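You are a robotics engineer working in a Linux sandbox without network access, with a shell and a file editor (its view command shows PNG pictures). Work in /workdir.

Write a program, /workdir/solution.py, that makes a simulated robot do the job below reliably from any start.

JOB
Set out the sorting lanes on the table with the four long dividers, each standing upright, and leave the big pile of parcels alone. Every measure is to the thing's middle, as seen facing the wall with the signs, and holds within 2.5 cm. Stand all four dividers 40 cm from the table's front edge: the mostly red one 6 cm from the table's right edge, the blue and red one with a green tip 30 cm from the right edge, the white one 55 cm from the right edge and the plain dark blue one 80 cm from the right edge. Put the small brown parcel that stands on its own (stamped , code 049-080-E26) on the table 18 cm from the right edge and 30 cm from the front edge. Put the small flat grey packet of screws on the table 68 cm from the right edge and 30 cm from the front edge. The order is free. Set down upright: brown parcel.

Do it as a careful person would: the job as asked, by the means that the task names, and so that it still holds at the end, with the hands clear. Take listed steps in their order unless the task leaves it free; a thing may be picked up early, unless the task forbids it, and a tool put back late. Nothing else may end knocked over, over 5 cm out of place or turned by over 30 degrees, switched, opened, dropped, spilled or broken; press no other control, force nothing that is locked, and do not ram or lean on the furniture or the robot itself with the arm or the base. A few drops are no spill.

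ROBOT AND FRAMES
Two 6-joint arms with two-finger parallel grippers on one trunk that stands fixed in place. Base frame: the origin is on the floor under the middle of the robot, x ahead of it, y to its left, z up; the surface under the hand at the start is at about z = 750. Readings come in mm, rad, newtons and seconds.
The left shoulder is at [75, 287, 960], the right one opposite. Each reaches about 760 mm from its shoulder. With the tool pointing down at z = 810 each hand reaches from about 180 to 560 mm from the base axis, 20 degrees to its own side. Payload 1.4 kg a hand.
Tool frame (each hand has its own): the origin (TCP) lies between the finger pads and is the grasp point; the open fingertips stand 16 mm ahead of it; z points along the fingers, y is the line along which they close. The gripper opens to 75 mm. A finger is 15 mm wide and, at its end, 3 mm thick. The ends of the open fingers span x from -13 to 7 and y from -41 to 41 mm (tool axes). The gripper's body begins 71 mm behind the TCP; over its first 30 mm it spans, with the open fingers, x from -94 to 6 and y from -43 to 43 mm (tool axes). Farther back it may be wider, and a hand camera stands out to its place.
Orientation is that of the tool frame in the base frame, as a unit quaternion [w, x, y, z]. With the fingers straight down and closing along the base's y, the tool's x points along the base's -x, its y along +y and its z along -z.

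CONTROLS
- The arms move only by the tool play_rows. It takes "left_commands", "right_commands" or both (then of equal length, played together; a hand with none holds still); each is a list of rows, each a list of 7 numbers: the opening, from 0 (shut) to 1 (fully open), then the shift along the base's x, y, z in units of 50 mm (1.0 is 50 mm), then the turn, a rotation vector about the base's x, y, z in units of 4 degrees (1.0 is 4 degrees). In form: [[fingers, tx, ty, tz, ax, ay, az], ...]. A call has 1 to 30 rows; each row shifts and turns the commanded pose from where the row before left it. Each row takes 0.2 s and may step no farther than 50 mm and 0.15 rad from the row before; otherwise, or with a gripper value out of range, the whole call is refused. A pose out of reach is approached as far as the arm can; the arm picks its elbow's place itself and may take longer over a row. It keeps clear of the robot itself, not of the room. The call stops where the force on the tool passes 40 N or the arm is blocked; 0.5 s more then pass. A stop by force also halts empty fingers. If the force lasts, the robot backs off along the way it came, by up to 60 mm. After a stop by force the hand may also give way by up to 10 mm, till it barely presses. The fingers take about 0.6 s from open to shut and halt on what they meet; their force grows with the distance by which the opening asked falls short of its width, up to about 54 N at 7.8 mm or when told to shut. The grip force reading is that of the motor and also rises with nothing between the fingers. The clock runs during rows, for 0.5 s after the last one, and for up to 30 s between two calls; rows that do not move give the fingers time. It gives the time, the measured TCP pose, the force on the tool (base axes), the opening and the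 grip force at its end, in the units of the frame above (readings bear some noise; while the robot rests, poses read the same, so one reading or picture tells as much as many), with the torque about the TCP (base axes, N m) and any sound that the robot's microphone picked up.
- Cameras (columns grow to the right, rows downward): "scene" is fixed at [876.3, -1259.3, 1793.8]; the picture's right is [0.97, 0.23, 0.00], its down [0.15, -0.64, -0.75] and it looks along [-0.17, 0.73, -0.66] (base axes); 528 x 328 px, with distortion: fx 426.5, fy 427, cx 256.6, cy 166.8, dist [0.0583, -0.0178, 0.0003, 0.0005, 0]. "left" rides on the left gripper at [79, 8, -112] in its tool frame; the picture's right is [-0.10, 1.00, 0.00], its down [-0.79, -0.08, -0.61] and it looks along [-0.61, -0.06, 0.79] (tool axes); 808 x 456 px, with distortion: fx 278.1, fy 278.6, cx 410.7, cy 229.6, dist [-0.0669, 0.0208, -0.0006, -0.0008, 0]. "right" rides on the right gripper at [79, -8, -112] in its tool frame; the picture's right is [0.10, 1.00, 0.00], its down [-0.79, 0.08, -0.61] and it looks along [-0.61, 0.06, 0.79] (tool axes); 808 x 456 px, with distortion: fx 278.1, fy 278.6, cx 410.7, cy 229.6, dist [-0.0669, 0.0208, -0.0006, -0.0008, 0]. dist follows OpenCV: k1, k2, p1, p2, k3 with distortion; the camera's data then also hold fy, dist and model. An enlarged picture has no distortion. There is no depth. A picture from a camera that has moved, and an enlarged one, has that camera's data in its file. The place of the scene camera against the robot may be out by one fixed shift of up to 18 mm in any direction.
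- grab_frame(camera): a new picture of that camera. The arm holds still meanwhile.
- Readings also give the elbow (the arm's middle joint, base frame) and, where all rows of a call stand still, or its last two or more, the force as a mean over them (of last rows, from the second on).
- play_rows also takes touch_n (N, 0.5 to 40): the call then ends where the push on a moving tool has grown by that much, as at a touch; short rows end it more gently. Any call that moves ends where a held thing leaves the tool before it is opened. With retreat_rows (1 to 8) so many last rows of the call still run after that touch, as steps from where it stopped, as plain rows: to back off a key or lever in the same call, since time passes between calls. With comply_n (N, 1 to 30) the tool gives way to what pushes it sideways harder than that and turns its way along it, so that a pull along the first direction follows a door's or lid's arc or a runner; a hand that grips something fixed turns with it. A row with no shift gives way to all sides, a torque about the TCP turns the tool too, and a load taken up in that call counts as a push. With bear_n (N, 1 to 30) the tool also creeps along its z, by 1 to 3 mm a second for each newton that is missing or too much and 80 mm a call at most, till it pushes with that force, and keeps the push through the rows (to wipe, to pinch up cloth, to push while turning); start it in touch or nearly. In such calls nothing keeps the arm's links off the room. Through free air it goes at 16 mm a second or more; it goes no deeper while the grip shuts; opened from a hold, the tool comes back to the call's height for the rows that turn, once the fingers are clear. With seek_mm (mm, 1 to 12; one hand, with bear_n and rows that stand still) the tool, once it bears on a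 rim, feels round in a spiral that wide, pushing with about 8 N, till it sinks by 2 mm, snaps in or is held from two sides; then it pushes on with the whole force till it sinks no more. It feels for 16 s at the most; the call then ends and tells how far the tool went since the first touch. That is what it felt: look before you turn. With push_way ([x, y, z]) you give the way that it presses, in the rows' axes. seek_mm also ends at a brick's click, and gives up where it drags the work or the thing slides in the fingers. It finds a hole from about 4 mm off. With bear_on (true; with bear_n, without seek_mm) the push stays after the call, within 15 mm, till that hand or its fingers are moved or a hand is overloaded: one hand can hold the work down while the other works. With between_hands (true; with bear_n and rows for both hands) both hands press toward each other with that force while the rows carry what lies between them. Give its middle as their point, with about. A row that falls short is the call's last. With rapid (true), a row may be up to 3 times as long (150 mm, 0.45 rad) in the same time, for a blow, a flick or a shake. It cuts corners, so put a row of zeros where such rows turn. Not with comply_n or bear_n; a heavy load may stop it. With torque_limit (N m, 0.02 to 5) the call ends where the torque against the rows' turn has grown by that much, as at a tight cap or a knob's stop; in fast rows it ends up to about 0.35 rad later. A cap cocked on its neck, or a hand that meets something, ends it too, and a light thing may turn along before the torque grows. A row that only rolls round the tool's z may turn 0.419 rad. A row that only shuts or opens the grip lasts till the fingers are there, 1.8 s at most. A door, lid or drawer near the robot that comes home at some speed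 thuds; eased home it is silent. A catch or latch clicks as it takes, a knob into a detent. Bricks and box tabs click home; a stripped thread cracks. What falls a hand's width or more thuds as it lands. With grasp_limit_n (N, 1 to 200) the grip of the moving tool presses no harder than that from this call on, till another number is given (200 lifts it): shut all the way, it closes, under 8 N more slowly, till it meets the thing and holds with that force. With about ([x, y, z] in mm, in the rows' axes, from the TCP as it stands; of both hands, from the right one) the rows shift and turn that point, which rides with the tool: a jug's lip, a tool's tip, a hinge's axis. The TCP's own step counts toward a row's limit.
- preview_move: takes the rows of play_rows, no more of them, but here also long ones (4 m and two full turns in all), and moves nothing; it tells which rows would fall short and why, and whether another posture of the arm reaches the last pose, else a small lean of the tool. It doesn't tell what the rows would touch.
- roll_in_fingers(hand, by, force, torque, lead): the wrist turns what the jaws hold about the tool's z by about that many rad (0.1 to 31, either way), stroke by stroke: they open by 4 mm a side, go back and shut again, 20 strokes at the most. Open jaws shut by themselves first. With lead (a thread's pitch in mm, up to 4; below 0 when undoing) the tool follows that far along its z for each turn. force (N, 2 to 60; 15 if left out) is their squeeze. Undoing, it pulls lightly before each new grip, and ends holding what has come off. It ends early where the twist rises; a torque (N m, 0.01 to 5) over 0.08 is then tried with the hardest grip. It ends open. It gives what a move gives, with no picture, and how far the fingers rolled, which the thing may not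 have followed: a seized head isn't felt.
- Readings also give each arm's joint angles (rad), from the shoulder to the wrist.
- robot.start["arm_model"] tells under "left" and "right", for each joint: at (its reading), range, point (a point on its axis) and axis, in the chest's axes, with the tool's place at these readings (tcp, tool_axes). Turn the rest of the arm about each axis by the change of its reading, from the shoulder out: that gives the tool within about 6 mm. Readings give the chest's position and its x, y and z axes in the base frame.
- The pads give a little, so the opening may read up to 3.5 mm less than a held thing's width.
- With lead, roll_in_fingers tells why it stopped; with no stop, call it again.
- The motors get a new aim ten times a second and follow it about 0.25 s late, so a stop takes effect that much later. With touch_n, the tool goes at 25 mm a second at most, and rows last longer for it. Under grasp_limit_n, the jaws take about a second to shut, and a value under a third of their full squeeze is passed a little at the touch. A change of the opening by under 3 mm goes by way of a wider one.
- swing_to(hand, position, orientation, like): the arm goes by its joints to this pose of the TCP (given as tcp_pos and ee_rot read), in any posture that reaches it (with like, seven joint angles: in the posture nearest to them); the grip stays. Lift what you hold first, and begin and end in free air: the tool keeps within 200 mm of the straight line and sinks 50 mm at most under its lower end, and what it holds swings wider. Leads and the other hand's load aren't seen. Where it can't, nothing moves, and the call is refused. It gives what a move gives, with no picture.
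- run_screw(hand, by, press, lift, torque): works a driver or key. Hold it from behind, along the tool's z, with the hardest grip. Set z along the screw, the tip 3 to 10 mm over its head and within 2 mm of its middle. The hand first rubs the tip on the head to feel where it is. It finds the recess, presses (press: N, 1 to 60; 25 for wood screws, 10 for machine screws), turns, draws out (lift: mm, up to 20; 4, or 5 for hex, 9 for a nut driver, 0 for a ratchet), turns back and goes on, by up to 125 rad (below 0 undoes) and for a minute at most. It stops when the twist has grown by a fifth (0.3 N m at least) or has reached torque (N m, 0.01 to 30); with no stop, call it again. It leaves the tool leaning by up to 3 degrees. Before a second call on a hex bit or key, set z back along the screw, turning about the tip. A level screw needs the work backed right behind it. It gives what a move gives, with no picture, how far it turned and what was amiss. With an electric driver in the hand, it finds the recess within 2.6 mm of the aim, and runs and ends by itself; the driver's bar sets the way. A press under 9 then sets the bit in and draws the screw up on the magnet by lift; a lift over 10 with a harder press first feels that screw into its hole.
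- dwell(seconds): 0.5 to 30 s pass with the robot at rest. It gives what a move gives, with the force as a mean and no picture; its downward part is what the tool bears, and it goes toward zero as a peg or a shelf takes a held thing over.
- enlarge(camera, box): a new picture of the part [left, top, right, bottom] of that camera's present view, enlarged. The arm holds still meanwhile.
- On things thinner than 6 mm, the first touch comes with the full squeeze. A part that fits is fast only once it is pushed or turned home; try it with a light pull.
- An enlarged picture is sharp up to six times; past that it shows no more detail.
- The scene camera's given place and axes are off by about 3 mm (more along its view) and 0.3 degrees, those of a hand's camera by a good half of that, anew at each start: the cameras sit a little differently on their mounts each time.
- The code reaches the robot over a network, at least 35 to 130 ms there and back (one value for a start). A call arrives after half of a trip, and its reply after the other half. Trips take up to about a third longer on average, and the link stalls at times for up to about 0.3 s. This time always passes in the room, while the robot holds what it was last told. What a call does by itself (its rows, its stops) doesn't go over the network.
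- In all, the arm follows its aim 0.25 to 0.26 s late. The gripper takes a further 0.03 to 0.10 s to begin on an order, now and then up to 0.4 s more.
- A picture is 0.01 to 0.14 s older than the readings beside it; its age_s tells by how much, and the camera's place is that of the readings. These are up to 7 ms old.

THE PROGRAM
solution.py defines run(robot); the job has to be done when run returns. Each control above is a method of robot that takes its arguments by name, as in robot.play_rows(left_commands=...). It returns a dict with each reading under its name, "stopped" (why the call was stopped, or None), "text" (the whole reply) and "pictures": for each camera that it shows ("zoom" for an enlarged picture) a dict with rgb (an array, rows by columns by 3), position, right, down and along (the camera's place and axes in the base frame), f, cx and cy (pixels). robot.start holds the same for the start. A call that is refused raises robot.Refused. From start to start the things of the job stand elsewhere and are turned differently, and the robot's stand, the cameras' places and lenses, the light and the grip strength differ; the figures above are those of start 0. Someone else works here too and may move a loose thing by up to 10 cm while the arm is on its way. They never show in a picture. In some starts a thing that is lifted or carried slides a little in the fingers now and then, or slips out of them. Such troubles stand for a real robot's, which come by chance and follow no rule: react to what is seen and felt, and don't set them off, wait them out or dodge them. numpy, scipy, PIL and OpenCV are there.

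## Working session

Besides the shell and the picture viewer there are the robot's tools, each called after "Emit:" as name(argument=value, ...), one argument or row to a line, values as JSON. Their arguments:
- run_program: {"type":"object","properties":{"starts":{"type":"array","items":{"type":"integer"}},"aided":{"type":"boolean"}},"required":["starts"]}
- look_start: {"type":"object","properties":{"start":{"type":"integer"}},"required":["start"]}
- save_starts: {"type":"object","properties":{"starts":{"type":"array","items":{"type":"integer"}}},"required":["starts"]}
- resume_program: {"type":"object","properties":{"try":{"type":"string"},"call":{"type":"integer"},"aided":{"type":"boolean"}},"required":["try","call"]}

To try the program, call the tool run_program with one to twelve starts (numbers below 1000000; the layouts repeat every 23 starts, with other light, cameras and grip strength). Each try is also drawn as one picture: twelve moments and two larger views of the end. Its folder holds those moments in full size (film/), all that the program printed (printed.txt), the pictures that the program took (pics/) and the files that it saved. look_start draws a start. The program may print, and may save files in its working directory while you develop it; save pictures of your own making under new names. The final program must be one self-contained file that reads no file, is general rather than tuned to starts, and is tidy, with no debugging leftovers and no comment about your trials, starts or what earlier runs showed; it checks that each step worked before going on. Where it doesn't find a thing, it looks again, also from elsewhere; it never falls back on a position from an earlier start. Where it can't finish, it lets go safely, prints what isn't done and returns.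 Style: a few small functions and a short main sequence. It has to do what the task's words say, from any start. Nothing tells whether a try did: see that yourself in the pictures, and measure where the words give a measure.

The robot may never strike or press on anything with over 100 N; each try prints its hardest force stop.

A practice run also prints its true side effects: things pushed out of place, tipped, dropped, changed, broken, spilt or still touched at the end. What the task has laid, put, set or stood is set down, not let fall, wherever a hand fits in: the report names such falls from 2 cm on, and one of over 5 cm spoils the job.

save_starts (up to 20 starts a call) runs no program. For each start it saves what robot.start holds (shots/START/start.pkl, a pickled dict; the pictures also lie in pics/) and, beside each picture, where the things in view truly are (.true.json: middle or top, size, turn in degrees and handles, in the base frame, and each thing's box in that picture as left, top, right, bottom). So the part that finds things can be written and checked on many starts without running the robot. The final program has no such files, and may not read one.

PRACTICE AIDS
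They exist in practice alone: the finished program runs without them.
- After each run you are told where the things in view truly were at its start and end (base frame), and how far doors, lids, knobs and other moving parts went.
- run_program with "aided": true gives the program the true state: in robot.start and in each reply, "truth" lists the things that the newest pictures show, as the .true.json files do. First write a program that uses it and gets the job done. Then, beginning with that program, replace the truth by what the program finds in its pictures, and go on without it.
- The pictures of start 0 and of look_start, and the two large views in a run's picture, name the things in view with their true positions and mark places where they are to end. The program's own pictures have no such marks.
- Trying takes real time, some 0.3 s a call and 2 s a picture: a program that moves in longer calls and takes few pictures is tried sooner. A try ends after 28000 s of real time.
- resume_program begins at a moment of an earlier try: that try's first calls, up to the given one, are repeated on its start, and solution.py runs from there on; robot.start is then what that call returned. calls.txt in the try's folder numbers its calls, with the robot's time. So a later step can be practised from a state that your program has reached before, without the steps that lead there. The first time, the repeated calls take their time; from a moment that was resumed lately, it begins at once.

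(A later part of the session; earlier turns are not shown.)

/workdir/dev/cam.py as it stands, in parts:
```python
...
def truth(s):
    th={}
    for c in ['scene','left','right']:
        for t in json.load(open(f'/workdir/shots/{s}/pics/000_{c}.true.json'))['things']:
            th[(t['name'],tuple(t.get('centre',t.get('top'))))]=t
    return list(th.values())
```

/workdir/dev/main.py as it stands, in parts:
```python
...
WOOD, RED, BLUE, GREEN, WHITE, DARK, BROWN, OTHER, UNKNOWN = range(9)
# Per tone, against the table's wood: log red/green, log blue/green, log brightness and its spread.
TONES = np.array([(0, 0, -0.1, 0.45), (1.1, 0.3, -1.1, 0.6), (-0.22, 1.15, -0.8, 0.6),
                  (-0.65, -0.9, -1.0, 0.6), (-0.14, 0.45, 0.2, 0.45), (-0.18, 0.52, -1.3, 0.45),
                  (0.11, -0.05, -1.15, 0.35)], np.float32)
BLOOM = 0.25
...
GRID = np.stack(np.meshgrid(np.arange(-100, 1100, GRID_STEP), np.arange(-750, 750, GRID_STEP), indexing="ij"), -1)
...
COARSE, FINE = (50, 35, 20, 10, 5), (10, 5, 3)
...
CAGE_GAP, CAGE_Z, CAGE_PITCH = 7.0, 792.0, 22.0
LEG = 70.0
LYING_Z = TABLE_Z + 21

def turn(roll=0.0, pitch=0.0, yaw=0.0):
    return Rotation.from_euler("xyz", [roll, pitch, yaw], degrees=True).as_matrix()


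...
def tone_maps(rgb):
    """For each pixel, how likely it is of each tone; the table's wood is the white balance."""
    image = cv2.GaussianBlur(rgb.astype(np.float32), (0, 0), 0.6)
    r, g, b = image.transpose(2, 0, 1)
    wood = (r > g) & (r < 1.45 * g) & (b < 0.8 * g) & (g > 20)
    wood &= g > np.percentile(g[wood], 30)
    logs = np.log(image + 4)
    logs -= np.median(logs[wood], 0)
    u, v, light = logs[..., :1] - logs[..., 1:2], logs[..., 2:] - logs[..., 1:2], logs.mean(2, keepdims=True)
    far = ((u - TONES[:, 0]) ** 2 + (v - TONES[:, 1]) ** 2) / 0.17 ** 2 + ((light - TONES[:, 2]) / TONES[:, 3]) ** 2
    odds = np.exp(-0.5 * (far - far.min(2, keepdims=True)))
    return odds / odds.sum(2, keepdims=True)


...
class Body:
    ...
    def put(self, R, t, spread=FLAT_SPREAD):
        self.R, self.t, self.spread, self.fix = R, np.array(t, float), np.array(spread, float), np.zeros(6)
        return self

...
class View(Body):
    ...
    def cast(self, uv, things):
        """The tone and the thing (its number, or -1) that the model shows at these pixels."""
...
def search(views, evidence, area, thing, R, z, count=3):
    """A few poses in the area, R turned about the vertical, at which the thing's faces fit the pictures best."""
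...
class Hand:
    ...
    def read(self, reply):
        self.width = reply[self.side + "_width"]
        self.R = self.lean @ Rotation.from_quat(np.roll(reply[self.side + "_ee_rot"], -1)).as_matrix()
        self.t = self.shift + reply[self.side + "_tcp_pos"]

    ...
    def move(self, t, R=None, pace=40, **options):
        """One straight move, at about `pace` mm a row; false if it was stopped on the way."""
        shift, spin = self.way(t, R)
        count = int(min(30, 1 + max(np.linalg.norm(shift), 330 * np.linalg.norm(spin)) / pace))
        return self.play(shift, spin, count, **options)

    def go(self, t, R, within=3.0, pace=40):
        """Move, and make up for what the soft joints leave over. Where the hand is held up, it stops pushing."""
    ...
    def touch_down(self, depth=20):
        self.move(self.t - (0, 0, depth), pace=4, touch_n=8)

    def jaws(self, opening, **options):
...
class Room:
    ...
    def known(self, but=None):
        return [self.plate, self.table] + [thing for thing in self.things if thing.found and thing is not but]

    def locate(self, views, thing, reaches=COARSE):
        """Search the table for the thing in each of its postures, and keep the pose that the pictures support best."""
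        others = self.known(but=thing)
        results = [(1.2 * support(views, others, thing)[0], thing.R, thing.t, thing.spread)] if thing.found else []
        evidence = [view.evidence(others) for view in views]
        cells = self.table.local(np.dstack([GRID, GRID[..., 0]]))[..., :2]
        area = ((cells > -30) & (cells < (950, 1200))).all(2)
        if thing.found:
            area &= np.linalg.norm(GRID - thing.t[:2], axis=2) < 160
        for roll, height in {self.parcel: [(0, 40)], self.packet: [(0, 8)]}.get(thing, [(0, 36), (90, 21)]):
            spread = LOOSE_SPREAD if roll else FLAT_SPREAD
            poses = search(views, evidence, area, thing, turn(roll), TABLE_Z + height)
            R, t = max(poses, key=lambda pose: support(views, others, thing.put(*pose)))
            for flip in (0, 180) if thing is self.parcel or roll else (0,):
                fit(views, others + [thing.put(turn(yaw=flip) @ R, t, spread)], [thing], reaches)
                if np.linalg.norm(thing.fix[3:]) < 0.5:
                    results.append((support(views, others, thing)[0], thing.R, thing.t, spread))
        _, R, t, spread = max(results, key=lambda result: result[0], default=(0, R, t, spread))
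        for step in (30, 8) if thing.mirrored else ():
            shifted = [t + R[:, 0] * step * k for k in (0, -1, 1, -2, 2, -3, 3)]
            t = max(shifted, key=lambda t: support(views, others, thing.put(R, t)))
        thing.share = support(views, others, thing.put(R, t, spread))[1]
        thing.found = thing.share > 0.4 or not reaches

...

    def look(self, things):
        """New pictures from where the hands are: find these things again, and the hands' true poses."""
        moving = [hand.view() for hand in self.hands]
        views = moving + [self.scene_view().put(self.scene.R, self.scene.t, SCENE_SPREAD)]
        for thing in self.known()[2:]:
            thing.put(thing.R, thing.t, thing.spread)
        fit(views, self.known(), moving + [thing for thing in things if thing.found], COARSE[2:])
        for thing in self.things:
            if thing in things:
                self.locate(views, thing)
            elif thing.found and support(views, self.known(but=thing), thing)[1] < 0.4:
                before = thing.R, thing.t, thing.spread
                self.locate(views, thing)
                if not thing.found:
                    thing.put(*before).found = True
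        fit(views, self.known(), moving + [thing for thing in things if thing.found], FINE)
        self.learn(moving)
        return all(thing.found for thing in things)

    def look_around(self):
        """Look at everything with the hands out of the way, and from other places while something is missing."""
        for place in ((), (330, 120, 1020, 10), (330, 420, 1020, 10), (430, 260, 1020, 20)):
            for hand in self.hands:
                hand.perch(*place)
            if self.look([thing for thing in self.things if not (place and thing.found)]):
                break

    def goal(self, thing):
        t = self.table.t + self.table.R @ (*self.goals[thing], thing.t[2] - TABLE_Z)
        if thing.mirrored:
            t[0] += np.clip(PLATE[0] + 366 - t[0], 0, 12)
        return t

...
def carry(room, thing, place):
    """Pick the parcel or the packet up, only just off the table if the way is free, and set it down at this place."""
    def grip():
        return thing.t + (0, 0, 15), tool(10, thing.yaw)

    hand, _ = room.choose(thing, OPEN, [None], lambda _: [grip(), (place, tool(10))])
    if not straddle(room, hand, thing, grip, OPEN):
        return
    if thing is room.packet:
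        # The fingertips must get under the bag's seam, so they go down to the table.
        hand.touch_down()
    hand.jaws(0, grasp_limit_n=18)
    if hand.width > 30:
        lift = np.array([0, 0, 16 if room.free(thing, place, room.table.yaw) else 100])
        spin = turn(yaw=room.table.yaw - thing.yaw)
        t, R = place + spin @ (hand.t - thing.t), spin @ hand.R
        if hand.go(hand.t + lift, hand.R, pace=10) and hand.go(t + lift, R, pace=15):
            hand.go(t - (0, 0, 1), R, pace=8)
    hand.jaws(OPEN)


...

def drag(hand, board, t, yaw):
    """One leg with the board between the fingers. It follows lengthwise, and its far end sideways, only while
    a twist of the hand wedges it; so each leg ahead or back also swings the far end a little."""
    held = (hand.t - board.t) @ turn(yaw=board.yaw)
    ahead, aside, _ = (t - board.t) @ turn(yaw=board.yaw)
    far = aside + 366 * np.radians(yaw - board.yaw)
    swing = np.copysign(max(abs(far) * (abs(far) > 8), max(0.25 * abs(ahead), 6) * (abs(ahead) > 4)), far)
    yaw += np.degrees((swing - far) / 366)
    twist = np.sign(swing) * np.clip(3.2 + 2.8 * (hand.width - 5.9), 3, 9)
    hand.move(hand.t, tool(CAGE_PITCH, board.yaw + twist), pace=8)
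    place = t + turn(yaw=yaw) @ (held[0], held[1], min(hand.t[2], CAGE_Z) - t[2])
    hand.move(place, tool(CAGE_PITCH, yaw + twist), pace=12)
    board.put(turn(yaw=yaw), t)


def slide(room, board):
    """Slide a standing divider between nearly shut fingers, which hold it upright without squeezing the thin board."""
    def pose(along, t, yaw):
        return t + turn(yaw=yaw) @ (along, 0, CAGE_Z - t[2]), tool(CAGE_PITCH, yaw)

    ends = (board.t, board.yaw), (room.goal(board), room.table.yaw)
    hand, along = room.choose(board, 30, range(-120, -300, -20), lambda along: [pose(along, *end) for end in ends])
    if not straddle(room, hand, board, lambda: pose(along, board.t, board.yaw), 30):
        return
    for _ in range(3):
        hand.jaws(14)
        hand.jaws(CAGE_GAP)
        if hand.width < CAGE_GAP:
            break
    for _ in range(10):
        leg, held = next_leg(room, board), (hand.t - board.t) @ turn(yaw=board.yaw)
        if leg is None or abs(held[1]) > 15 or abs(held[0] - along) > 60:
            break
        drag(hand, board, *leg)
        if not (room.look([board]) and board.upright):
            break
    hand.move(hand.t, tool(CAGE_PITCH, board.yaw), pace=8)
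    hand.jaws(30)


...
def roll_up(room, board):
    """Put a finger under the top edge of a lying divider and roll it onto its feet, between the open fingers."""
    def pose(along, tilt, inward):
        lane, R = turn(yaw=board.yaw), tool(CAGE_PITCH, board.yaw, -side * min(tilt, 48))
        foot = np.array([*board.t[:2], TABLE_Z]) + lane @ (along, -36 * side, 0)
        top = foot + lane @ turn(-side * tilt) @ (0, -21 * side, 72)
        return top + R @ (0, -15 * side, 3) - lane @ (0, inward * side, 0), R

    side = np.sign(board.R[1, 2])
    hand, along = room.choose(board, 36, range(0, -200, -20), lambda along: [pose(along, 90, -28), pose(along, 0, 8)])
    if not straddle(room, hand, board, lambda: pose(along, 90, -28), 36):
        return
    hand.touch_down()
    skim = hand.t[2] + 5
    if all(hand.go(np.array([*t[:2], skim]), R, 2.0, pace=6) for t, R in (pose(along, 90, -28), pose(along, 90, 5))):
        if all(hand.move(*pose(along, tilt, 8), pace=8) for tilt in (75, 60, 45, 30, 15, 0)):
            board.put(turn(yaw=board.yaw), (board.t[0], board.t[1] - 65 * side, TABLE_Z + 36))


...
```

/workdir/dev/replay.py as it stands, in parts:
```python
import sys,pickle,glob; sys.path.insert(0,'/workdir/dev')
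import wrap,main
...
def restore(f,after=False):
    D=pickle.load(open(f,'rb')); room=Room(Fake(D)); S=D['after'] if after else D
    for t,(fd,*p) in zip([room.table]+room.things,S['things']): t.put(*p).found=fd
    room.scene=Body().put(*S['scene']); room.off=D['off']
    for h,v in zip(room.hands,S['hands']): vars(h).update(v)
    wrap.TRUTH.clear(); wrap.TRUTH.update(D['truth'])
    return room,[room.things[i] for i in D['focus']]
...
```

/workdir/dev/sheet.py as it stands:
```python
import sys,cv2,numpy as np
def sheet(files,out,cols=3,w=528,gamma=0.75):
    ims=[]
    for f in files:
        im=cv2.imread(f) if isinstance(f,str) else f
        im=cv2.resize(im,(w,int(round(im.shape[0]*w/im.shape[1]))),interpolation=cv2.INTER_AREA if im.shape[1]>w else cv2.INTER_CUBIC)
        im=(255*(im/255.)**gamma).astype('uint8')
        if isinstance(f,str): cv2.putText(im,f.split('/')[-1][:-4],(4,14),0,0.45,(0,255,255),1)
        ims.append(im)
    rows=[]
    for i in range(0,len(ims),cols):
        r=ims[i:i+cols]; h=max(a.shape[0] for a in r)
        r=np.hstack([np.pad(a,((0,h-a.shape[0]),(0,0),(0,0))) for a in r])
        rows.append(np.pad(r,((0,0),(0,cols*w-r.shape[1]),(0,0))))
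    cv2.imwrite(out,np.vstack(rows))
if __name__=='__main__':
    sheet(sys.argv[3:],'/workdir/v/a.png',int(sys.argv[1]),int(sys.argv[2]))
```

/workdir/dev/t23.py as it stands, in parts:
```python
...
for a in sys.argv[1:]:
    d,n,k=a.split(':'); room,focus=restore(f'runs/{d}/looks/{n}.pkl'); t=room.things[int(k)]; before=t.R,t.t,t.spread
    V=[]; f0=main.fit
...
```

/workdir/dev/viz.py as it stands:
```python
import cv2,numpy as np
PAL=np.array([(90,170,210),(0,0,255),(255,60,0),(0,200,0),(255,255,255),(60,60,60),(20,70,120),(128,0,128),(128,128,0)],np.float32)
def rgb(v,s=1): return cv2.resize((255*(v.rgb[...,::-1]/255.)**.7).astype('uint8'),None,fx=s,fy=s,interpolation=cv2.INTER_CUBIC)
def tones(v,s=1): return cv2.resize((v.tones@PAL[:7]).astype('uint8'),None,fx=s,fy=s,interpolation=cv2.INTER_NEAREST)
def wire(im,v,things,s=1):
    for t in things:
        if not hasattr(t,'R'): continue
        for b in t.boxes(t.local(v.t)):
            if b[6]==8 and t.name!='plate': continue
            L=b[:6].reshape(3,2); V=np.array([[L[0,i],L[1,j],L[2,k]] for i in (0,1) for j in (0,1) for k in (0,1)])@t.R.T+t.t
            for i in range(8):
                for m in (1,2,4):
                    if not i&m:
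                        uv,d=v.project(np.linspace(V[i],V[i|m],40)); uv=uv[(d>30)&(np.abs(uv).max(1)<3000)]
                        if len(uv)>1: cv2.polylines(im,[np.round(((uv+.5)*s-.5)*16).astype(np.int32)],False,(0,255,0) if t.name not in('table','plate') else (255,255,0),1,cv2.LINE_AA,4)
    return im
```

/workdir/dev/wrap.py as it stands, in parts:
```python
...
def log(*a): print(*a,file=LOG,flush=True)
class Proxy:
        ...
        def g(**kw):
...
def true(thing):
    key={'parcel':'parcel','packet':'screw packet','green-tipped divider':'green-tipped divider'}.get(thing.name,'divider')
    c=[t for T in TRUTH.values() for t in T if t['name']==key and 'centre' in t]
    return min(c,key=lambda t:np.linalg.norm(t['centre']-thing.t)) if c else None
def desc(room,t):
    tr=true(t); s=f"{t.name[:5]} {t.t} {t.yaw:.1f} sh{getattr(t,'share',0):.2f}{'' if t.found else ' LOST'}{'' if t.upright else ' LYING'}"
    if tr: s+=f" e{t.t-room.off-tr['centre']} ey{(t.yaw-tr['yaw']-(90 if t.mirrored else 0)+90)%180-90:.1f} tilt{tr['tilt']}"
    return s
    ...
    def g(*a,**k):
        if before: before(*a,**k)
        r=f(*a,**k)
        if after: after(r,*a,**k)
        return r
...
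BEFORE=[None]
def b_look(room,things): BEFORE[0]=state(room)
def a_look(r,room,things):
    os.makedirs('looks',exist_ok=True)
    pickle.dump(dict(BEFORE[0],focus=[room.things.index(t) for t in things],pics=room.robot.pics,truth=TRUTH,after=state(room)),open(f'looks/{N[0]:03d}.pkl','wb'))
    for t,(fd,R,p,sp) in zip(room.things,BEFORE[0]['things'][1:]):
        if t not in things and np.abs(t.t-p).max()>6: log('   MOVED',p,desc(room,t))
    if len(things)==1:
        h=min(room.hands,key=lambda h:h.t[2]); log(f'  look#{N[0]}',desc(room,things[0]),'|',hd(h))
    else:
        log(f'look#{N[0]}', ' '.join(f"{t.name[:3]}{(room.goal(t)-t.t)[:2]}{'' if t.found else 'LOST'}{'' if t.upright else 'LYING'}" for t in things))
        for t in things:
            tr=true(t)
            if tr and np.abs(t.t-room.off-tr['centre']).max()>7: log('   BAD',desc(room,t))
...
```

View /workdir/v/a.png

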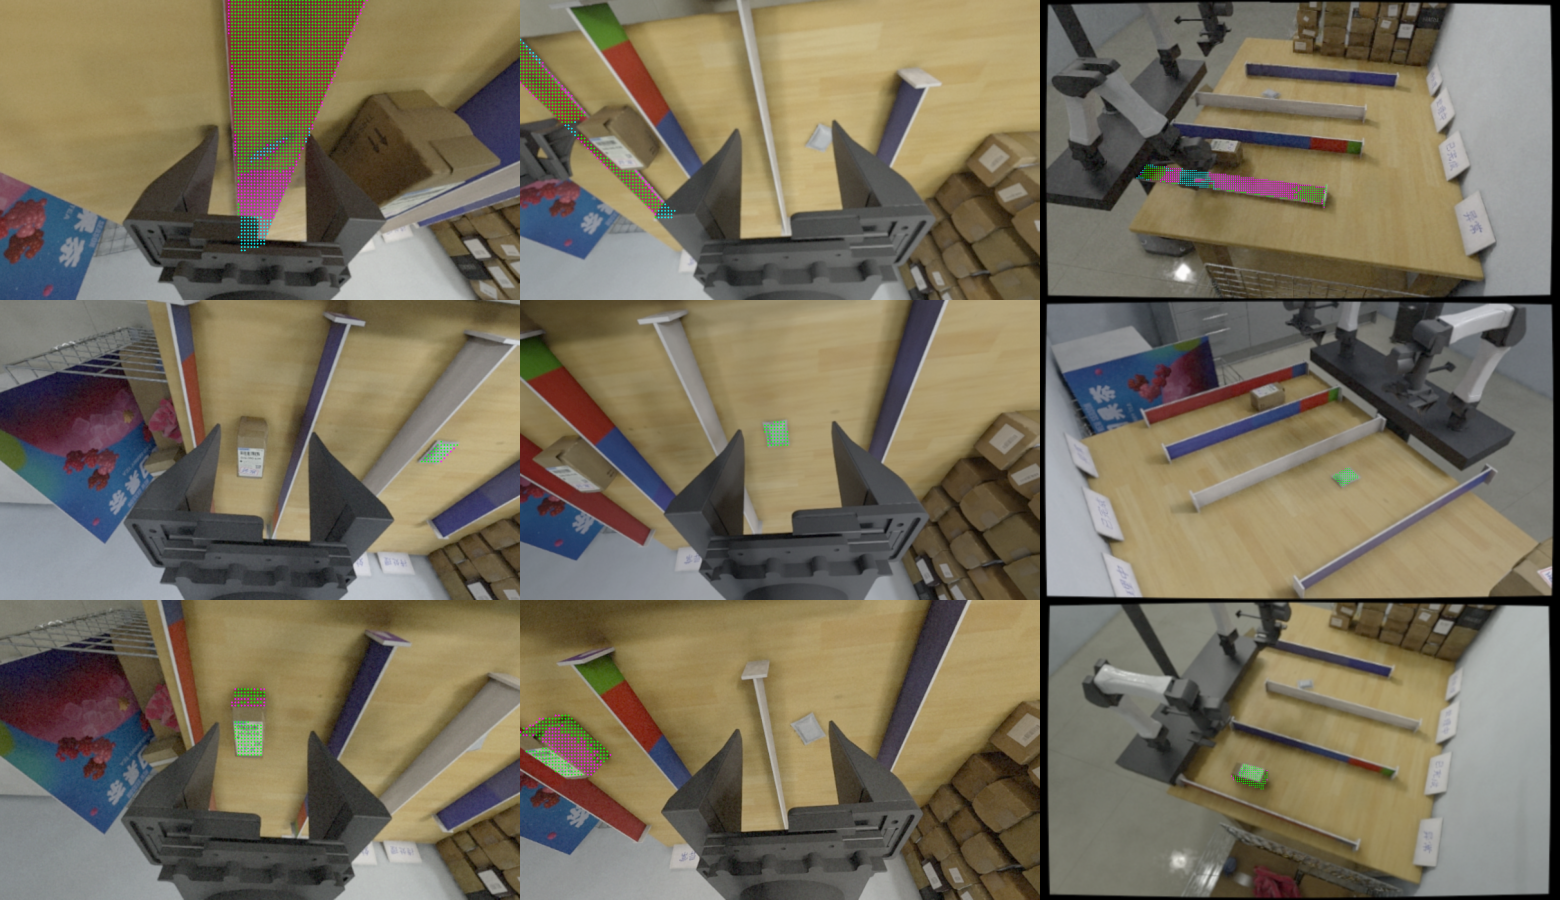

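```bash
cd /workdir && cat > dev/t24.py <<'EOF'
"""Colours of lying faces against the tones."""
import sys,pickle,glob; sys.path.insert(0,'/workdir/dev')
from replay import *
def feats(rgb):
    image=cv2.GaussianBlur(rgb,(0,0),0.35); r,g,b=image.transpose(2,0,1)
    wood=(r>g)&(r<1.45*g)&(b<0.8*g)&(g>20); wood&=g>np.percentile(g[wood],30)
    logs=np.log(image+4); logs-=np.median(logs[wood],0)
    return np.dstack([logs[...,0]-logs[...,1],logs[...,2]-logs[...,1],logs.mean(2)])
np.set_printoptions(precision=2)
for a in sys.argv[1:]:
    d,n,k=a.split(':'); room,focus=restore(f'runs/{d}/looks/{n}.pkl'); t=room.things[int(k)]
    V=[]; f0=main.fit
    def fit(views,*a): V[:]=views; return f0(views,*a)
    main.fit=fit; room.look([]); main.fit=f0
    for name,v in zip('rls',V):
        K=room.known(); shown,owner=v.cast(v.pixels.reshape(-1,2),K); tone=int(t.parts[0,6])
        m=cv2.erode(((owner==K.index(t))&(shown==tone)).reshape(v.pixels.shape[:2]).astype('u1'),np.ones((2,2)))>0
        uv=v.pixels[m]; T=v.tones[uv[:,1],uv[:,0]]; F=feats(v.rgb)[uv[:,1],uv[:,0]]; c=T.argmax(1)
        if len(uv)>20: print(a,name,len(uv),' '.join(f'{"WRBGwDb"[j]}{(c==j).mean():.2f}{np.median(F[c==j],0)}' for j in range(7) if (c==j).mean()>.12))
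EOF
python3 dev/t24.py 034_start12:054:1 034_start12:067:1 034_start12:201:1 033_start58:015:1 033_start58:117:1 033_start27:069:2 034_start4:014:2 033_start21:058:3 033_start42:051:3 2>&1 | cut -c1-170
```

```text
034_start12:054:1 r 823 R0.98[ 1.08  0.69 -0.69]
034_start12:054:1 l 269 R0.90[ 1.04  0.69 -0.9 ]
034_start12:054:1 s 672 R0.26[ 0.64  0.64 -0.6 ] w0.73[ 0.31  0.6  -0.31]
034_start12:067:1 r 1775 R0.85[ 1.21  0.71 -0.86]
034_start12:067:1 l 274 R0.89[ 1.03  0.68 -1.02]
034_start12:067:1 s 664 R0.26[ 0.64  0.64 -0.63] w0.57[ 0.3   0.62 -0.36] D0.17[-0.09  0.57 -1.42]
034_start12:201:1 r 288 R0.94[ 1.02  0.67 -0.63]
034_start12:201:1 l 173 R0.80[ 1.12  0.69 -0.82] D0.20[-0.23  0.6  -0.75]
034_start12:201:1 s 758 R0.59[ 0.78  0.67 -0.66] w0.41[ 0.34  0.58 -0.25]
033_start58:015:1 r 816 R0.94[ 1.08  0.66 -0.85]
033_start58:015:1 l 276 R0.91[ 1.01  0.68 -1.05]
033_start58:015:1 s 324 R0.78[ 0.86  0.7  -0.87]
033_start58:117:1 r 289 R0.93[ 1.    0.65 -0.63]
033_start58:117:1 l 201 R0.87[ 1.14  0.69 -0.93] D0.12[-0.22  0.59 -0.77]
033_start58:117:1 s 411 R0.89[ 0.99  0.67 -0.89]
033_start27:069:2 r 159 W0.25[-0.    0.03  0.26] B0.57[-0.35  1.11 -0.1 ] w0.13[-0.08  0.46  0.2 ]
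033_start27:069:2 l 624 B0.75[-0.51  1.56 -0.66] D0.12[-0.22  0.58 -1.11]
033_start27:069:2 s 527 B0.95[-0.38  1.1  -0.29]
034_start4:014:2 r 193 B0.82[-0.3   1.1  -0.19] D0.12[-0.18  0.56 -1.25]
034_start4:014:2 l 794 B0.95[-0.4   1.18 -0.48]
034_start4:014:2 s 99 B0.96[-0.35  1.1  -0.46]
033_start21:058:3 r 524 w0.86[-0.19  0.55  0.51] D0.14[-0.23  0.58 -1.45]
033_start21:058:3 l 595 w0.77[-0.19  0.56  0.43] D0.23[-0.19  0.55 -1.04]
033_start21:058:3 s 729 w0.90[-0.18  0.55  0.47]
033_start42:051:3 r 489 w0.88[-0.19  0.59  0.62]
033_start42:051:3 l 592 w0.88[-0.2   0.58  0.4 ] D0.12[-0.2   0.58 -0.31]
033_start42:051:3 s 715 w0.85[-0.19  0.56  0.42] D0.15[-0.2   0.56 -0.8 ]
```

```bash
cd /workdir && python3 - <<'EOF'
s=open('dev/main.py').read()
def rep(a,b):
    global s
    assert s.count(a)==1,(s.count(a),a)
    s=s.replace(a,b)
rep('''# Per tone, against the table's wood: log red/green, log blue/green, log brightness and its spread.
''','''# Per tone, against the table's wood: log red/green, log blue/green, log brightness and its spread.
# The last row is red under a sheen.
''')
rep("(0.11, -0.05, -1.15, 0.35)], np.float32)","(0.11, -0.05, -1.15, 0.35), (0.55, 0.65, -0.5, 0.4)], np.float32)")
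rep('''    return odds / odds.sum(2, keepdims=True)
''','''    odds[..., RED] += odds[..., -1]
    return odds[..., :-1] / odds[..., :-1].sum(2, keepdims=True)
''')
rep('''    def locate(self, views, thing, reaches=COARSE):
        """Search the table for the thing in each of its postures, and keep the pose that the pictures support best."""
        others = self.known(but=thing)
''','''    def locate(self, views, thing, reaches=COARSE, within=np.inf):
        """Search the table for the thing in each of its postures, and keep the pose that the pictures support best."""
        others, last = self.known(but=thing), thing.t[:2] if thing.found else self.table.t[:2]
''')
rep('''        area = ((cells > -30) & (cells < (950, 1200))).all(2)
        if thing.found:
            area &= np.linalg.norm(GRID - thing.t[:2], axis=2) < 160
''','''        area = ((cells > -30) & (cells < (950, 1200))).all(2) & (np.linalg.norm(GRID - last, axis=2) < within)
''')
rep('''            for flip in (0, 180) if thing is self.parcel or roll else (0,):
''','''            for flip in range(0, 360, 90 if thing is self.parcel else 180 if roll else 360):
''')
rep('''                if np.linalg.norm(thing.fix[3:]) < 0.5:
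''','''                if np.linalg.norm(thing.fix[3:]) < 0.5 and np.linalg.norm(thing.t[:2] - last) < within:
''')
rep('''    def look(self, things):
        """New pictures from where the hands are: find these things again, and the hands' true poses."""''','''    def look(self, things, within=NEARBY):
        """New pictures from where the hands are: find these things again, and the hands' true poses."""''')
rep('''            if thing in things:
                self.locate(views, thing)
''','''            if thing in things:
                self.locate(views, thing, within=within)
''')
rep('''                self.locate(views, thing)
                if not thing.found:''','''                self.locate(views, thing, within=NEARBY)
                if not thing.found:''')
rep("if not (place and thing.found)]):","if not (place and thing.found)], np.inf):")
rep("LEG = 70.0\n","LEG, NEARBY = 70.0, 150.0\n")
rep('''            hand.go(t - (0, 0, 1), R, pace=8)
''','''            hand.go(t - (0, 0, 1), R, pace=8)
            thing.put(spin @ thing.R, place)
''')
open('dev/main.py','w').write(s)
w=open('dev/wrap.py').read()
w=w.replace("def b_look(room,things):","def b_look(room,things,*a):").replace("def a_look(r,room,things):","def a_look(r,room,things,*a):")
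open('dev/wrap.py','w').write(w)
EOF
cat > dev/evl.py <<'EOF'
"""Replay stored looks; print the outliers against the truth."""
import sys,pickle,glob; sys.path.insert(0,'/workdir/dev')
from replay import *
fs=sorted(f for p in sys.argv[3:] for f in glob.glob(f'runs/{p}/looks/*.pkl'))[int(sys.argv[1])::int(sys.argv[2])]; E=[]
for f in fs:
    room,focus=restore(f)
    if not all(t.found for t in focus[:1]) and len(focus)==1: room.look(focus,np.inf)
    else: room.look(focus,*[np.inf]*(len(focus)>1))
    for t in room.things:
        tr=wrap.true(t)
        if not tr: continue
        e=t.t-room.off-tr['centre']; ey=(t.yaw-tr['yaw']-(90 if t.mirrored else 0)+90)%180-90 if t.upright else 0
        if t in focus: E.append([room.things.index(t),*e,ey,t.share])
        if np.abs(e).max()>9 or abs(ey)>5 or not t.found: print(f[5:-4],'F' if t in focus else '-',wrap.desc(room,t))
E=np.array(E); np.set_printoptions(precision=1)
for k in range(6): print(k,(E[:,0]==k).sum(),np.percentile(np.abs(E[E[:,0]==k,1:5]),95,axis=0),np.percentile(E[E[:,0]==k,5],[1,10]).round(2).tolist())
EOF
(timeout 570 python3 dev/evl.py 0 2 '034_*' > v/e0.txt 2>&1 &  timeout 570 python3 dev/evl.py 1 2 '034_*' > v/e1.txt 2>&1; wait); cut -c1-130 v/e0.txt v/e1.txt
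```

```text
034_start0/looks/214 - packe [467. 116. 758.] 54.0 sh0.00 e[-5. -5. -0.] ey55.0 tilt0
034_start0/looks/228 - packe [467. 116. 758.] 54.0 sh0.00 e[-5. -5. -0.] ey55.0 tilt0
034_start0/looks/244 - packe [467. 116. 758.] 54.0 sh0.00 e[-5. -5. -0.] ey55.0 tilt0
034_start0/looks/254 - packe [467. 116. 758.] 54.0 sh0.00 e[-5. -5. -0.] ey55.0 tilt0
034_start0/looks/264 - packe [467. 116. 758.] 54.0 sh0.00 e[-5. -5. -0.] ey55.0 tilt0
034_start10/looks/092 - parce [ 463. -280.  790.] -88.6 sh0.00 e[-7. -5. -0.] ey-87.6 tilt0
034_start10/looks/106 - parce [ 463. -280.  790.] -88.6 sh0.00 e[-7. -5. -0.] ey-87.6 tilt0
034_start10/looks/118 - parce [ 463. -280.  790.] -88.6 sh0.40 e[-7. -5. -0.] ey-87.6 tilt0
034_start12/looks/073 F red d [ 257. -233.  752.] -2.0 sh0.80 LYING e[-173.    5.   -7.] ey88.0 tilt90
034_start12/looks/085 F red d [ 219. -231.  750.] -2.0 sh0.81 LYING e[-211.    6.   -9.] ey88.0 tilt90
034_start12/looks/095 F red d [ 285. -233.  753.] -2.2 sh0.81 LYING e[-145.    4.   -6.] ey87.8 tilt90
034_start12/looks/105 F red d [ 370. -237.  755.] -2.0 sh0.84 LYING e[-61.   1.  -4.] ey88.0 tilt90
034_start12/looks/115 F red d [ 373. -237.  755.] -2.0 sh0.84 LYING e[-57.   1.  -4.] ey88.0 tilt90
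034_start12/looks/126 F red d [ 224. -232.  750.] -1.9 sh0.82 LYING e[-206.    6.   -9.] ey88.1 tilt90
034_start12/looks/136 F red d [ 219. -232.  750.] -1.9 sh0.81 LYING e[-212.    5.   -9.] ey88.1 tilt90
034_start12/looks/146 F red d [ 347. -236.  754.] -1.9 sh0.83 LYING e[-83.   1.  -5.] ey88.1 tilt90
034_start12/looks/330 - parce [ 523. -273.  790.] -52.4 sh0.00 e[3. 7. 0.] ey-51.4 tilt0
034_start12/looks/343 - parce [ 523. -273.  790.] -52.4 sh0.00 e[3. 7. 0.] ey-51.4 tilt0
034_start12/looks/359 - parce [ 523. -273.  790.] -52.4 sh0.00 e[3. 7. 0.] ey-51.4 tilt0
034_start21/looks/318 - packe [469. 178. 758.] 65.0 sh0.00 e[-3. -3. -0.] ey64.0 tilt0
034_start21/looks/334 - packe [469. 178. 758.] 65.0 sh0.00 e[-3. -3. -0.] ey64.0 tilt0
034_start21/looks/344 - packe [469. 178. 758.] 65.0 sh0.00 e[-3. -3. -0.] ey64.0 tilt0
034_start21/looks/354 - packe [469. 178. 758.] 65.0 sh0.00 e[-3. -3. -0.] ey64.0 tilt0
034_start4/looks/318 F blue  [575. 393. 775.] 5.2 sh0.84 LYING e[  2. -12.   4.] ey1.2 tilt90
034_start9/looks/108 - parce [ 517. -278.  790.] 89.8 sh0.00 e[-6. -7.  0.] ey-89.2 tilt0
034_start9/looks/124 - parce [ 517. -278.  790.] 89.8 sh0.39 e[-6. -7.  0.] ey-89.2 tilt0
0 57 [2.6 0.8 0.  0.5] [0.77, 0.81]
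1 75 [153.6   4.5   7.    0.4] [0.58, 0.69]
2 67 [3.5 3.3 1.6 0.5] [0.6, 0.65]
3 64 [2.7 2.6 2.2 0.5] [0.83, 0.85]
4 48 [3.6 2.9 0.  3. ] [0.51, 0.59]
5 48 [3.3 3.4 0.  0.6] [0.61, 0.64]
034_start0/looks/219 - packe [467. 116. 758.] 54.0 sh0.00 e[-5. -5. -0.] ey55.0 tilt0
034_start0/looks/239 - packe [467. 116. 758.] 54.0 sh0.00 e[-5. -5. -0.] ey55.0 tilt0
034_start0/looks/249 - packe [467. 116. 758.] 54.0 sh0.00 e[-5. -5. -0.] ey55.0 tilt0
034_start0/looks/259 - packe [467. 116. 758.] 54.0 sh0.00 e[-5. -5. -0.] ey55.0 tilt0
034_start0/looks/269 - packe [467. 116. 758.] 54.0 sh0.00 e[-5. -5. -0.] ey55.0 tilt0
034_start10/looks/097 - parce [ 463. -280.  790.] -88.6 sh0.00 e[-7. -5. -0.] ey-87.6 tilt0
034_start10/looks/113 - parce [ 463. -280.  790.] -88.6 sh0.32 e[-7. -5. -0.] ey-87.6 tilt0
034_start12/looks/090 F red d [ 219. -231.  750.] -2.1 sh0.81 LYING e[-211.    6.   -9.] ey87.9 tilt90
034_start12/looks/100 F red d [ 264. -233.  752.] -2.0 sh0.81 LYING e[-166.    4.   -7.] ey88.0 tilt90
034_start12/looks/110 F red d [ 253. -233.  752.] -2.1 sh0.81 LYING e[-177.    5.   -7.] ey87.9 tilt90
034_start12/looks/131 F red d [ 331. -236.  754.] -1.9 sh0.83 LYING e[-99.   2.  -5.] ey88.1 tilt90
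034_start12/looks/141 F red d [ 239. -232.  751.] -2.1 sh0.82 LYING e[-191.    5.   -8.] ey87.9 tilt90
034_start12/looks/151 F red d [ 329. -235.  754.] -2.1 sh0.83 LYING e[-101.    2.   -5.] ey87.9 tilt90
034_start12/looks/337 - parce [ 523. -273.  790.] -52.4 sh0.00 e[3. 7. 0.] ey-51.4 tilt0
034_start12/looks/354 - parce [ 523. -273.  790.] -52.4 sh0.00 e[3. 7. 0.] ey-51.4 tilt0
034_start12/looks/364 - parce [ 523. -273.  790.] -52.4 sh0.00 e[3. 7. 0.] ey-51.4 tilt0
034_start21/looks/313 - packe [469. 178. 758.] 65.0 sh0.00 e[-3. -3. -0.] ey64.0 tilt0
034_start21/looks/327 - packe [469. 178. 758.] 65.0 sh0.00 e[-3. -3. -0.] ey64.0 tilt0
034_start21/looks/339 - packe [469. 178. 758.] 65.0 sh0.00 e[-3. -3. -0.] ey64.0 tilt0
034_start21/looks/349 - packe [469. 178. 758.] 65.0 sh0.00 e[-3. -3. -0.] ey64.0 tilt0
034_start21/looks/359 - packe [469. 178. 758.] 65.0 sh0.00 e[-3. -3. -0.] ey64.0 tilt0
034_start9/looks/103 - parce [ 517. -278.  790.] 89.8 sh0.00 e[-6. -7.  0.] ey-89.2 tilt0
034_start9/looks/117 - parce [ 517. -278.  790.] 89.8 sh0.38 e[-6. -7.  0.] ey-89.2 tilt0
034_start9/looks/129 - parce [ 546. -273.  790.] 0.5 sh0.43 e[22. -2. -0.] ey1.5 tilt0
0 58 [2.2 0.9 0.  0.6] [0.75, 0.82]
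1 73 [127.2   3.    6.    0.5] [0.59, 0.74]
2 72 [2.7 4.2 1.9 0.6] [0.61, 0.69]
3 64 [3.2 2.5 1.8 0.4] [0.79, 0.81]
4 50 [5.1 2.  0.  3. ] [0.55, 0.61]
5 51 [2.6 4.1 0.  0.6] [0.63, 0.64]
```

```bash
cd /workdir && sed -n 9,19p runs/034_start4/log.txt | cut -c1-150; echo; grep -n -A26 -m1 "LAY_OUT" runs/034_start19/log.txt | cut -c1-150; echo; grep -A14 "SLIDE blue" runs/034_start0/log.txt | cut -c1-150;  grep -A12 "CARRY packet" runs/034_start10/log.txt | cut -c1-150
```

```text
SLIDE red divider goal [ 567. -505.  786.]
  look#20 red d [ 684. -420.  786.] -0.3 sh0.77 e[-1.  1.  0.] ey-0.3 tilt0 | r [ 560.4 -414.4  893.2] y0.2 w30.0
  look#25 red d [ 684. -420.  786.] -0.3 sh0.75 e[-1.  1.  0.] ey-0.3 tilt0 | r [ 563.9 -419.8  850.1] y-0.2 w30.0
    move#29 [ 564. -420.  792.] err [ 6. -3. 20.] T F [-0. -0.  1.] w30.0
  look#36 red d [ 684. -420.  786.] -0.3 sh0.69 e[-1.  1.  0.] ey-0.3 tilt0 | r [ 562.  -421.3  787.7] y-0.8 w30.0
    jaws 7.0 -> r [ 562.5 -421.1  788. ] y-0.6 w8.0
    jaws 7.0 -> r [ 562.6 -421.4  788.7] y-0.6 w7.8
    jaws 7.0 -> r [ 561.5 -420.9  788.8] y-0.6 w7.6
  look#47 red d [ 660. -469.  786.] -5.6 sh0.76 e[-2. -0.  0.] ey-0.6 tilt0 | r [ 505.6 -455.8  785.8] y-8.5 w7.2
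  look#52 red d [ 627. -472.  786.] 7.0 sh0.59 e[-1.  1.  0.] ey0.0 tilt0 | r [ 441.9 -497.   786.9] y8.9 w7.0
look#60 gre[ -59. -191.] red[-61. -32.] blu[279.  76.]LYING whi[-82. -94.] par[ 122. -122.] pac[ 38. -75.]

39:LAY_OUT white divider goal [571.  33. 758.]
40-  look#154 white [448. 112. 762.] 7.5 sh0.93 LYING e[3. 3. 1.] ey-82.5 tilt90 | l [357.5  76.5 896. ] y8.2 w74.9
41-  look#159 white [445. 111. 762.] 7.5 sh0.93 LYING e[0. 3. 1.] ey-82.5 tilt90 | l [366.3  87.3 877.6] y7.5 w74.9
42-  look#164 white [443. 111. 761.] 7.5 sh0.94 LYING e[-2.  3.  0.] ey-82.5 tilt90 | l [364.3  88.8 837.5] y7.6 w74.9
43-    move#169 [361.  88. 777.] err [ 1. -2.  4.] T F [1. 1. 2.] w74.9
44-  look#173 white [443. 110. 760.] 7.6 sh0.95 LYING e[-2.  2. -1.] ey-82.4 tilt90 | l [362.2  88.2 775.6] y8.1 w74.9
45-      STOP 179 touch
46-    move#179 [361. 103. 755.] err [ 0. -0. 20.] T F [ 3. -3.  0.] w74.9
47-    jaws 0 -> l [362.4 102.8 774. ] y6.5 w0.0
48-look#187 gre[-1. -2.] red[-2.  3.] blu[ -37. -132.] whi[121. -55.]LYING par[ 1. -4.] pac[ 84. -99.]
49-LAY_OUT white divider goal [571.  33. 759.]
50-  look#193 white [452.  89. 762.] 10.7 sh0.94 LYING e[2. 2. 1.] ey-79.3 tilt90 | l [367.4  51.5 894.4] y11.3 w74.9
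51-  look#198 white [447.  88. 761.] 10.7 sh0.94 LYING e[-3.  1. -0.] ey-79.3 tilt90 | l [372.1  60.7 838.1] y10.9 w74.9
52-    move#203 [367.  60. 777.] err [ 4. -5. 13.] T F [1. 0. 2.] w74.9
53-  look#207 white [448.  88. 761.] 10.7 sh0.96 LYING e[-2.  2. -0.] ey-79.3 tilt90 | l [368.5  61.3 776.1] y11.3 w74.9
54-      STOP 213 touch
55-    move#213 [366.  77. 747.] err [ 1.  1. 18.] T F [ 1. -0. -0.] w74.9
56-    jaws 0 -> l [366.6  78.3 765.3] y10.2 w70.7
57-  look#217 white [447.  94. 761.] 9.8 sh0.94 LYING e[-2.  2. -0.] ey-77.2 tilt90 | l [367.   79.3 767.9] y9.9 w70.7
58-look#236 gre[-1. -2.] red[-2.  2.] blu[ -37. -132.] whi[ -2. -25.]LYING par[ 1. -3.] pac[ 84. -98.]
59-ROLL_UP white divider goal [571.  33. 769.]
60-  look#244 white [573.  59. 769.] -1.4 sh0.94 LYING e[ 0.  2. -2.] ey-0.4 tilt90 | l [472.9 114.6 900.3] y-1.5 w36.0
61-  look#250 white [573.  59. 769.] -1.5 sh0.93 LYING e[ 0.  2. -2.] ey-0.5 tilt90 | l [472.  109.8 837.4] y-2.7 w36.0
62-    move#252 [476. 113. 780.] err [ 5. -1.  4.] T F [ 0. -0.  2.] w36.0
63-  look#256 white [573.  59. 769.] -1.4 sh0.92 LYING e[-0.  2. -2.] ey-0.4 tilt90 | l [474.9 111.7 779.6] y-1.1 w36.0
64-      STOP 257 touch
65-    move#257 [475. 112. 760.] err [-1.  1. 15.] T F [-1. -1.  1.] w36.0

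SLIDE blue divider goal [567. 241. 786.]
  look#214 blue  [654. 401. 786.] -0.0 sh0.85 e[-2. -1.  0.] ey-0.0 tilt0 | l [534.7 398.7 894.6] y0.6 w30.4
  look#219 blue  [654. 401. 786.] 0.0 sh0.84 e[-2. -1.  0.] ey0.0 tilt0 | l [535.3 398.1 850.8] y0.1 w30.4
    move#224 [534. 401. 792.] err [1. 1. 7.] T F [-1. -0.  2.] w30.4
  look#228 blue  [654. 401. 786.] 0.1 sh0.76 e[-2. -2.  0.] ey0.1 tilt0 | l [531.8 400.2 789.6] y0.3 w30.4
    jaws 7.0 -> l [531.7 400.7 789.4] y0.3 w7.0
    jaws 7.0 -> l [531.7 400.8 789.4] y0.3 w7.8
    jaws 7.0 -> l [531.7 400.8 789.3] y0.3 w7.8
  look#239 blue  [638. 338. 786.] -2.6 sh0.82 e[-2. -1.  0.] ey0.4 tilt0 | l [498.7 344.1 781.7] y-8.5 w7.4
  look#244 blue  [617. 271. 786.] -3.5 sh0.79 e[-2. -1.  0.] ey0.5 tilt0 | l [457.9 280.7 783.1] y-7.4 w7.0
  look#249 blue  [573. 239. 786.] -1.5 sh0.86 e[-2. -2.  0.] ey0.5 tilt0 | l [410.1 243.  784.1] y-6.7 w7.0
  look#254 blue  [569. 260. 786.] 6.9 sh0.82 e[-2. -1.  0.] ey-0.1 tilt0 | l [406.8 240.4 784.3] y6.3 w7.0
  look#259 blue  [571. 225. 786.] -4.6 sh0.79 e[-1. -0.  0.] ey0.4 tilt0 | l [401.5 238.7 785. ] y-6.4 w7.0
  look#264 blue  [567. 261. 786.] 6.6 sh0.83 e[-2. -0.  0.] ey-0.4 tilt0 | l [399.2 240.7 785. ] y6.8 w7.0
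  look#269 blue  [569. 239. 786.] 0.2 sh0.90 e[-2. -0. -1.] ey0.2 tilt1 | l [395.9 238.8 785.6] y-6.4 w7.4
CARRY packet goal [466. 221. 758.] [466. 221. 758.]
  look#173 packe [338. 400. 758.] -51.1 sh0.86 e[ 2.  1. -0.] ey-0.1 tilt0 | l [337.  396.1 895.8] y-50.9 w74.4
  look#177 packe [282. 417. 758.] -50.2 sh0.91 e[ 2.  1. -0.] ey-0.2 tilt0 | l [339.4 399.8 834. ] y-51.0 w74.4
  look#183 packe [281. 417. 758.] -50.4 sh0.85 e[ 1.  1. -0.] ey-0.4 tilt0 | l [279.7 413.5 874.8] y-50.3 w74.4
  look#190 packe [281. 417. 758.] -50.3 sh0.89 e[ 1.  1. -0.] ey-0.3 tilt0 | l [280.9 416.5 832.6] y-50.6 w74.4
    move#192 [281. 417. 773.] err [4. 2. 6.] T F [0. 2. 4.] w74.4
  look#196 packe [282. 417. 758.] -50.5 sh0.90 e[ 2.  2. -0.] ey-0.5 tilt0 | l [280.3 417.8 772.8] y-50.2 w74.4
      STOP 197 touch
    move#197 [280. 418. 753.] err [ 0.  0. 18.] T F [1. 0. 1.] w74.4
    jaws 0 -> l [281.  418.4 770.5] y-50.2 w59.2
look#212 gre[1. 3.] red[2. 2.] blu[ 109. -145.] whi[-1.  1.] par[-1. -5.] pac[ 320. -249.]LOST
   BAD packe [146. 470. 758.] 30.5 sh0.07 LOST e[-318.  241.    0.] ey30.5 tilt0
  look#217 packe [464. 229. 758.] 0.3 sh0.77 e[-0. -1. -0.] ey0.3 tilt0 | r [ 329.5 -120.9 1019.5] y0.5 w74.7
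```

```bash
cd /workdir && cat > dev/legs.py <<'EOF'
"""Per slide: miss x,y / board yaw / hand minus board yaw, leg by leg."""
import sys,re,glob,numpy as np
num=lambda s:[float(x) for x in re.findall(r'-?\d+\.?\d*',s)]
for d in sorted(glob.glob(f'/workdir/runs/{sys.argv[1]}_start*'),key=lambda d:int(d.split('start')[-1])):
    T=open(d+'/log.txt').read()
    for part in re.split(r'\n(?=[A-Z_]{5,} )',T):
        if not part.startswith('SLIDE'): continue
        L=part.split('\n'); goal=num(L[0].split('goal')[1]); j=[i for i,l in enumerate(L) if 'jaws' in l]
        if not j: continue
        o=[]
        for l in L[j[0]-1:]:
            if l.startswith('  look'):
                m=re.search(r'\[(.*?)\] (\S+) sh.*\] y(\S+) w(\S+)',l); t=num(m[1]); y=float(m[2]); h=(float(m[3])+90)%180-90
                o.append(f'{goal[0]-t[0]:.0f},{goal[1]-t[1]:.0f}/{y:.0f}/{h-y:+.0f}')
        print(d.split('start')[-1],L[0].split()[1][:3],'w'+L[j[-1]].split('w')[-1],' '.join(o))
EOF
python3 dev/legs.py 034
```

```text
0 red w6.6 -117,-168/-0/-0 -80,-114/-1/-4 -39,-54/-2/-4 -2,1/-2/-4
0 gre w6.6 -62,-124/0/+0 -35,-62/-1/-4 -1,-2/-2/-4
0 whi w6.2 -65,-69/0/+0 -26,-20/-0/-4 1,5/-2/-4
0 blu w7.8 -87,-160/0/+0 -71,-97/-3/-6 -50,-30/-4/-4 -6,2/-2/-5 -2,-19/7/-1 -4,16/-5/-2 0,-20/7/+0 -2,2/0/-7
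4 red w7.6 -117,-85/-0/-0 -93,-36/-6/-3 -60,-33/7/+2
4 red w6.8 -60,-32/7/-0 -7,-11/3/-8 -2,0/-0/-7
4 gre w7.6 -60,-191/-0/+0 -46,-120/-4/-4 -22,-56/-1/-4 1,0/-2/-4
4 whi w6.7 -82,-96/-0/-1 -41,-42/-2/-4 -1,4/-2/-4
4 blu w6.5 1,-229/5/+0 1,-156/-2/-4 1,-84/-1/-5 4,-12/-1/-5 1,0/0/+1
9 red w6.6 -92,-142/0/+0 -54,-84/0/-5 -15,-21/-2/-5 -1,6/-2/-5 0,-2/1/+6
9 gre w6.6 -28,-82/1/+0 -7,-12/-0/-5 -1,2/-0/-4
9 whi w6.6 51,-27/0/-0 13,1/-0/-4 4,3/0/+5
9 blu w6.3 106,-117/0/-0 62,-136/2/+3 44,-69/-1/-3 9,-9/-0/-4 0,0/-0/-4
10 red w6.7 25,-112/-0/+0 12,-43/-1/-5 0,3/-1/-5
10 gre w6.3 -66,-110/0/+0 -32,-48/-0/-4 0,5/-2/-3
10 whi w5.9 -23,-127/0/+0 -11,-61/-1/-3 -1,2/-1/-3
10 blu w6.3 108,-145/0/-0 44,-166/1/+4 9,-181/4/+4 11,-109/-1/-5 4,-38/-2/-4 0,-3/0/-4
11 red w6.9 -85,-18/0/-0 -24,-1/-2/-5 -7,-2/0/+6 -4,4/-1/-6
11 gre w6.6 -72,-95/-0/-0 -31,-35/-2/-4 0,6/-2/-4 0,5/-2/+6
11 whi w6.6 -119,-125/-0/-0 -76,-75/-1/-4 -25,-23/-2/-4 -1,6/-2/-4 -5,-2/-0/+5
11 blu w6.6 60,-168/0/-0 25,-190/2/+4 -22,-205/4/+4 -20,-133/-1/-5 -20,-62/-1/-4 0,0/-1/-4
12 red w6.4 -4,-213/-0/+0 0,-140/-1/-4 0,-66/-1/-4 -3,-2/-1/-4
12 gre w6.4 73,-149/0/-0 43,-82/-0/-4 16,-19/-1/-4 2,3/-1/-4
12 whi w6.8 67,-122/-0/+0 43,-62/-1/-4 2,-1/-1/-6
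12 blu w6.4 -81,-166/-0/-0 -82,-92/-2/-3 -81,-17/-1/-4 -12,2/-2/-4 -1,-3/1/+4
19 red w6.3 -87,-141/-2/+0 -54,-80/-1/-4 -18,-21/-2/-4 -3,3/-1/-4
19 gre w6.3 -26,-215/-0/+0 -17,-142/-1/-4 -6,-69/-1/-4 -1,-1/-1/-4
19 whi w6.6 -5,50/1/+0 -3,-2/1/+5
19 blu w6.6 -37,-132/-0/-0 -36,-59/-0/-5 0,3/0/-6
21 red w6.1 -126,-87/0/+0 -74,-46/-1/-3 -16,-7/-1/-3 -6,-1/1/+4 -2,3/1/-5
21 gre w6.2 28,-175/0/-0 19,-102/-0/-4 6,-29/-0/-3 1,-1/-0/-4
21 whi w6.6 -11,18/2/+0 -2,-2/2/+4
21 blu w6.9 94,-197/0/+0 30,-220/2/+5 12,-224/-0/-6 10,-153/-2/-5 6,-85/-0/-6 3,-17/-1/-5 2,-1/-0/-6
```

```bash
cd /workdir && python3 - <<'EOF'
s=open('dev/main.py').read()
def rep(a,b):
    global s
    assert s.count(a)==1,(s.count(a),a)
    s=s.replace(a,b)
rep('''        self.move(self.t - (0, 0, depth), pace=4, touch_n=8)
''','''        """Go down till something is felt, and try once more, since the joints' friction can feel like a touch."""
        t = self.t - (0, 0, depth)
        if not self.move(t, pace=4, touch_n=8):
            self.move(t, pace=4, touch_n=12)
''')
rep("def drag(hand, board, t, yaw):","def drag(hand, board, t, yaw, play):")
rep('''    a twist of the hand wedges it; so each leg ahead or back also swings the far end a little."""''','''    a twist of the hand takes up its play and wedges it; so each leg ahead or back also swings the far end a little."""''')
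rep("    twist = np.sign(swing) * np.clip(3.2 + 2.8 * (hand.width - 5.9), 3, 9)\n","    twist = np.sign(swing) * play\n")
rep('''            break
    for _ in range(10):
''','''            break
    play = np.clip(3.2 + 2.8 * (hand.width - 5.9), 3, 5)
    for _ in range(10):
''')
rep('''        drag(hand, board, *leg)
        if not (room.look([board]) and board.upright):
            break
''','''        drag(hand, board, *leg, play)
        if not (room.look([board]) and board.upright):
            break
        play = np.clip((play + np.degrees(abs(hand.R[:, 1] @ board.R[:, 0]))) / 2 + 0.4, 2, 8)
''')
rep('''    side = np.sign(board.R[1, 2])
    hand, along''','''    side = np.sign(board.R[1, 2])
    board.put(turn(-90 * side, 0, board.yaw), (*board.t[:2], LYING_Z))
    hand, along''')
open('dev/main.py','w').write(s)
EOF
```

```text
(no output)
```

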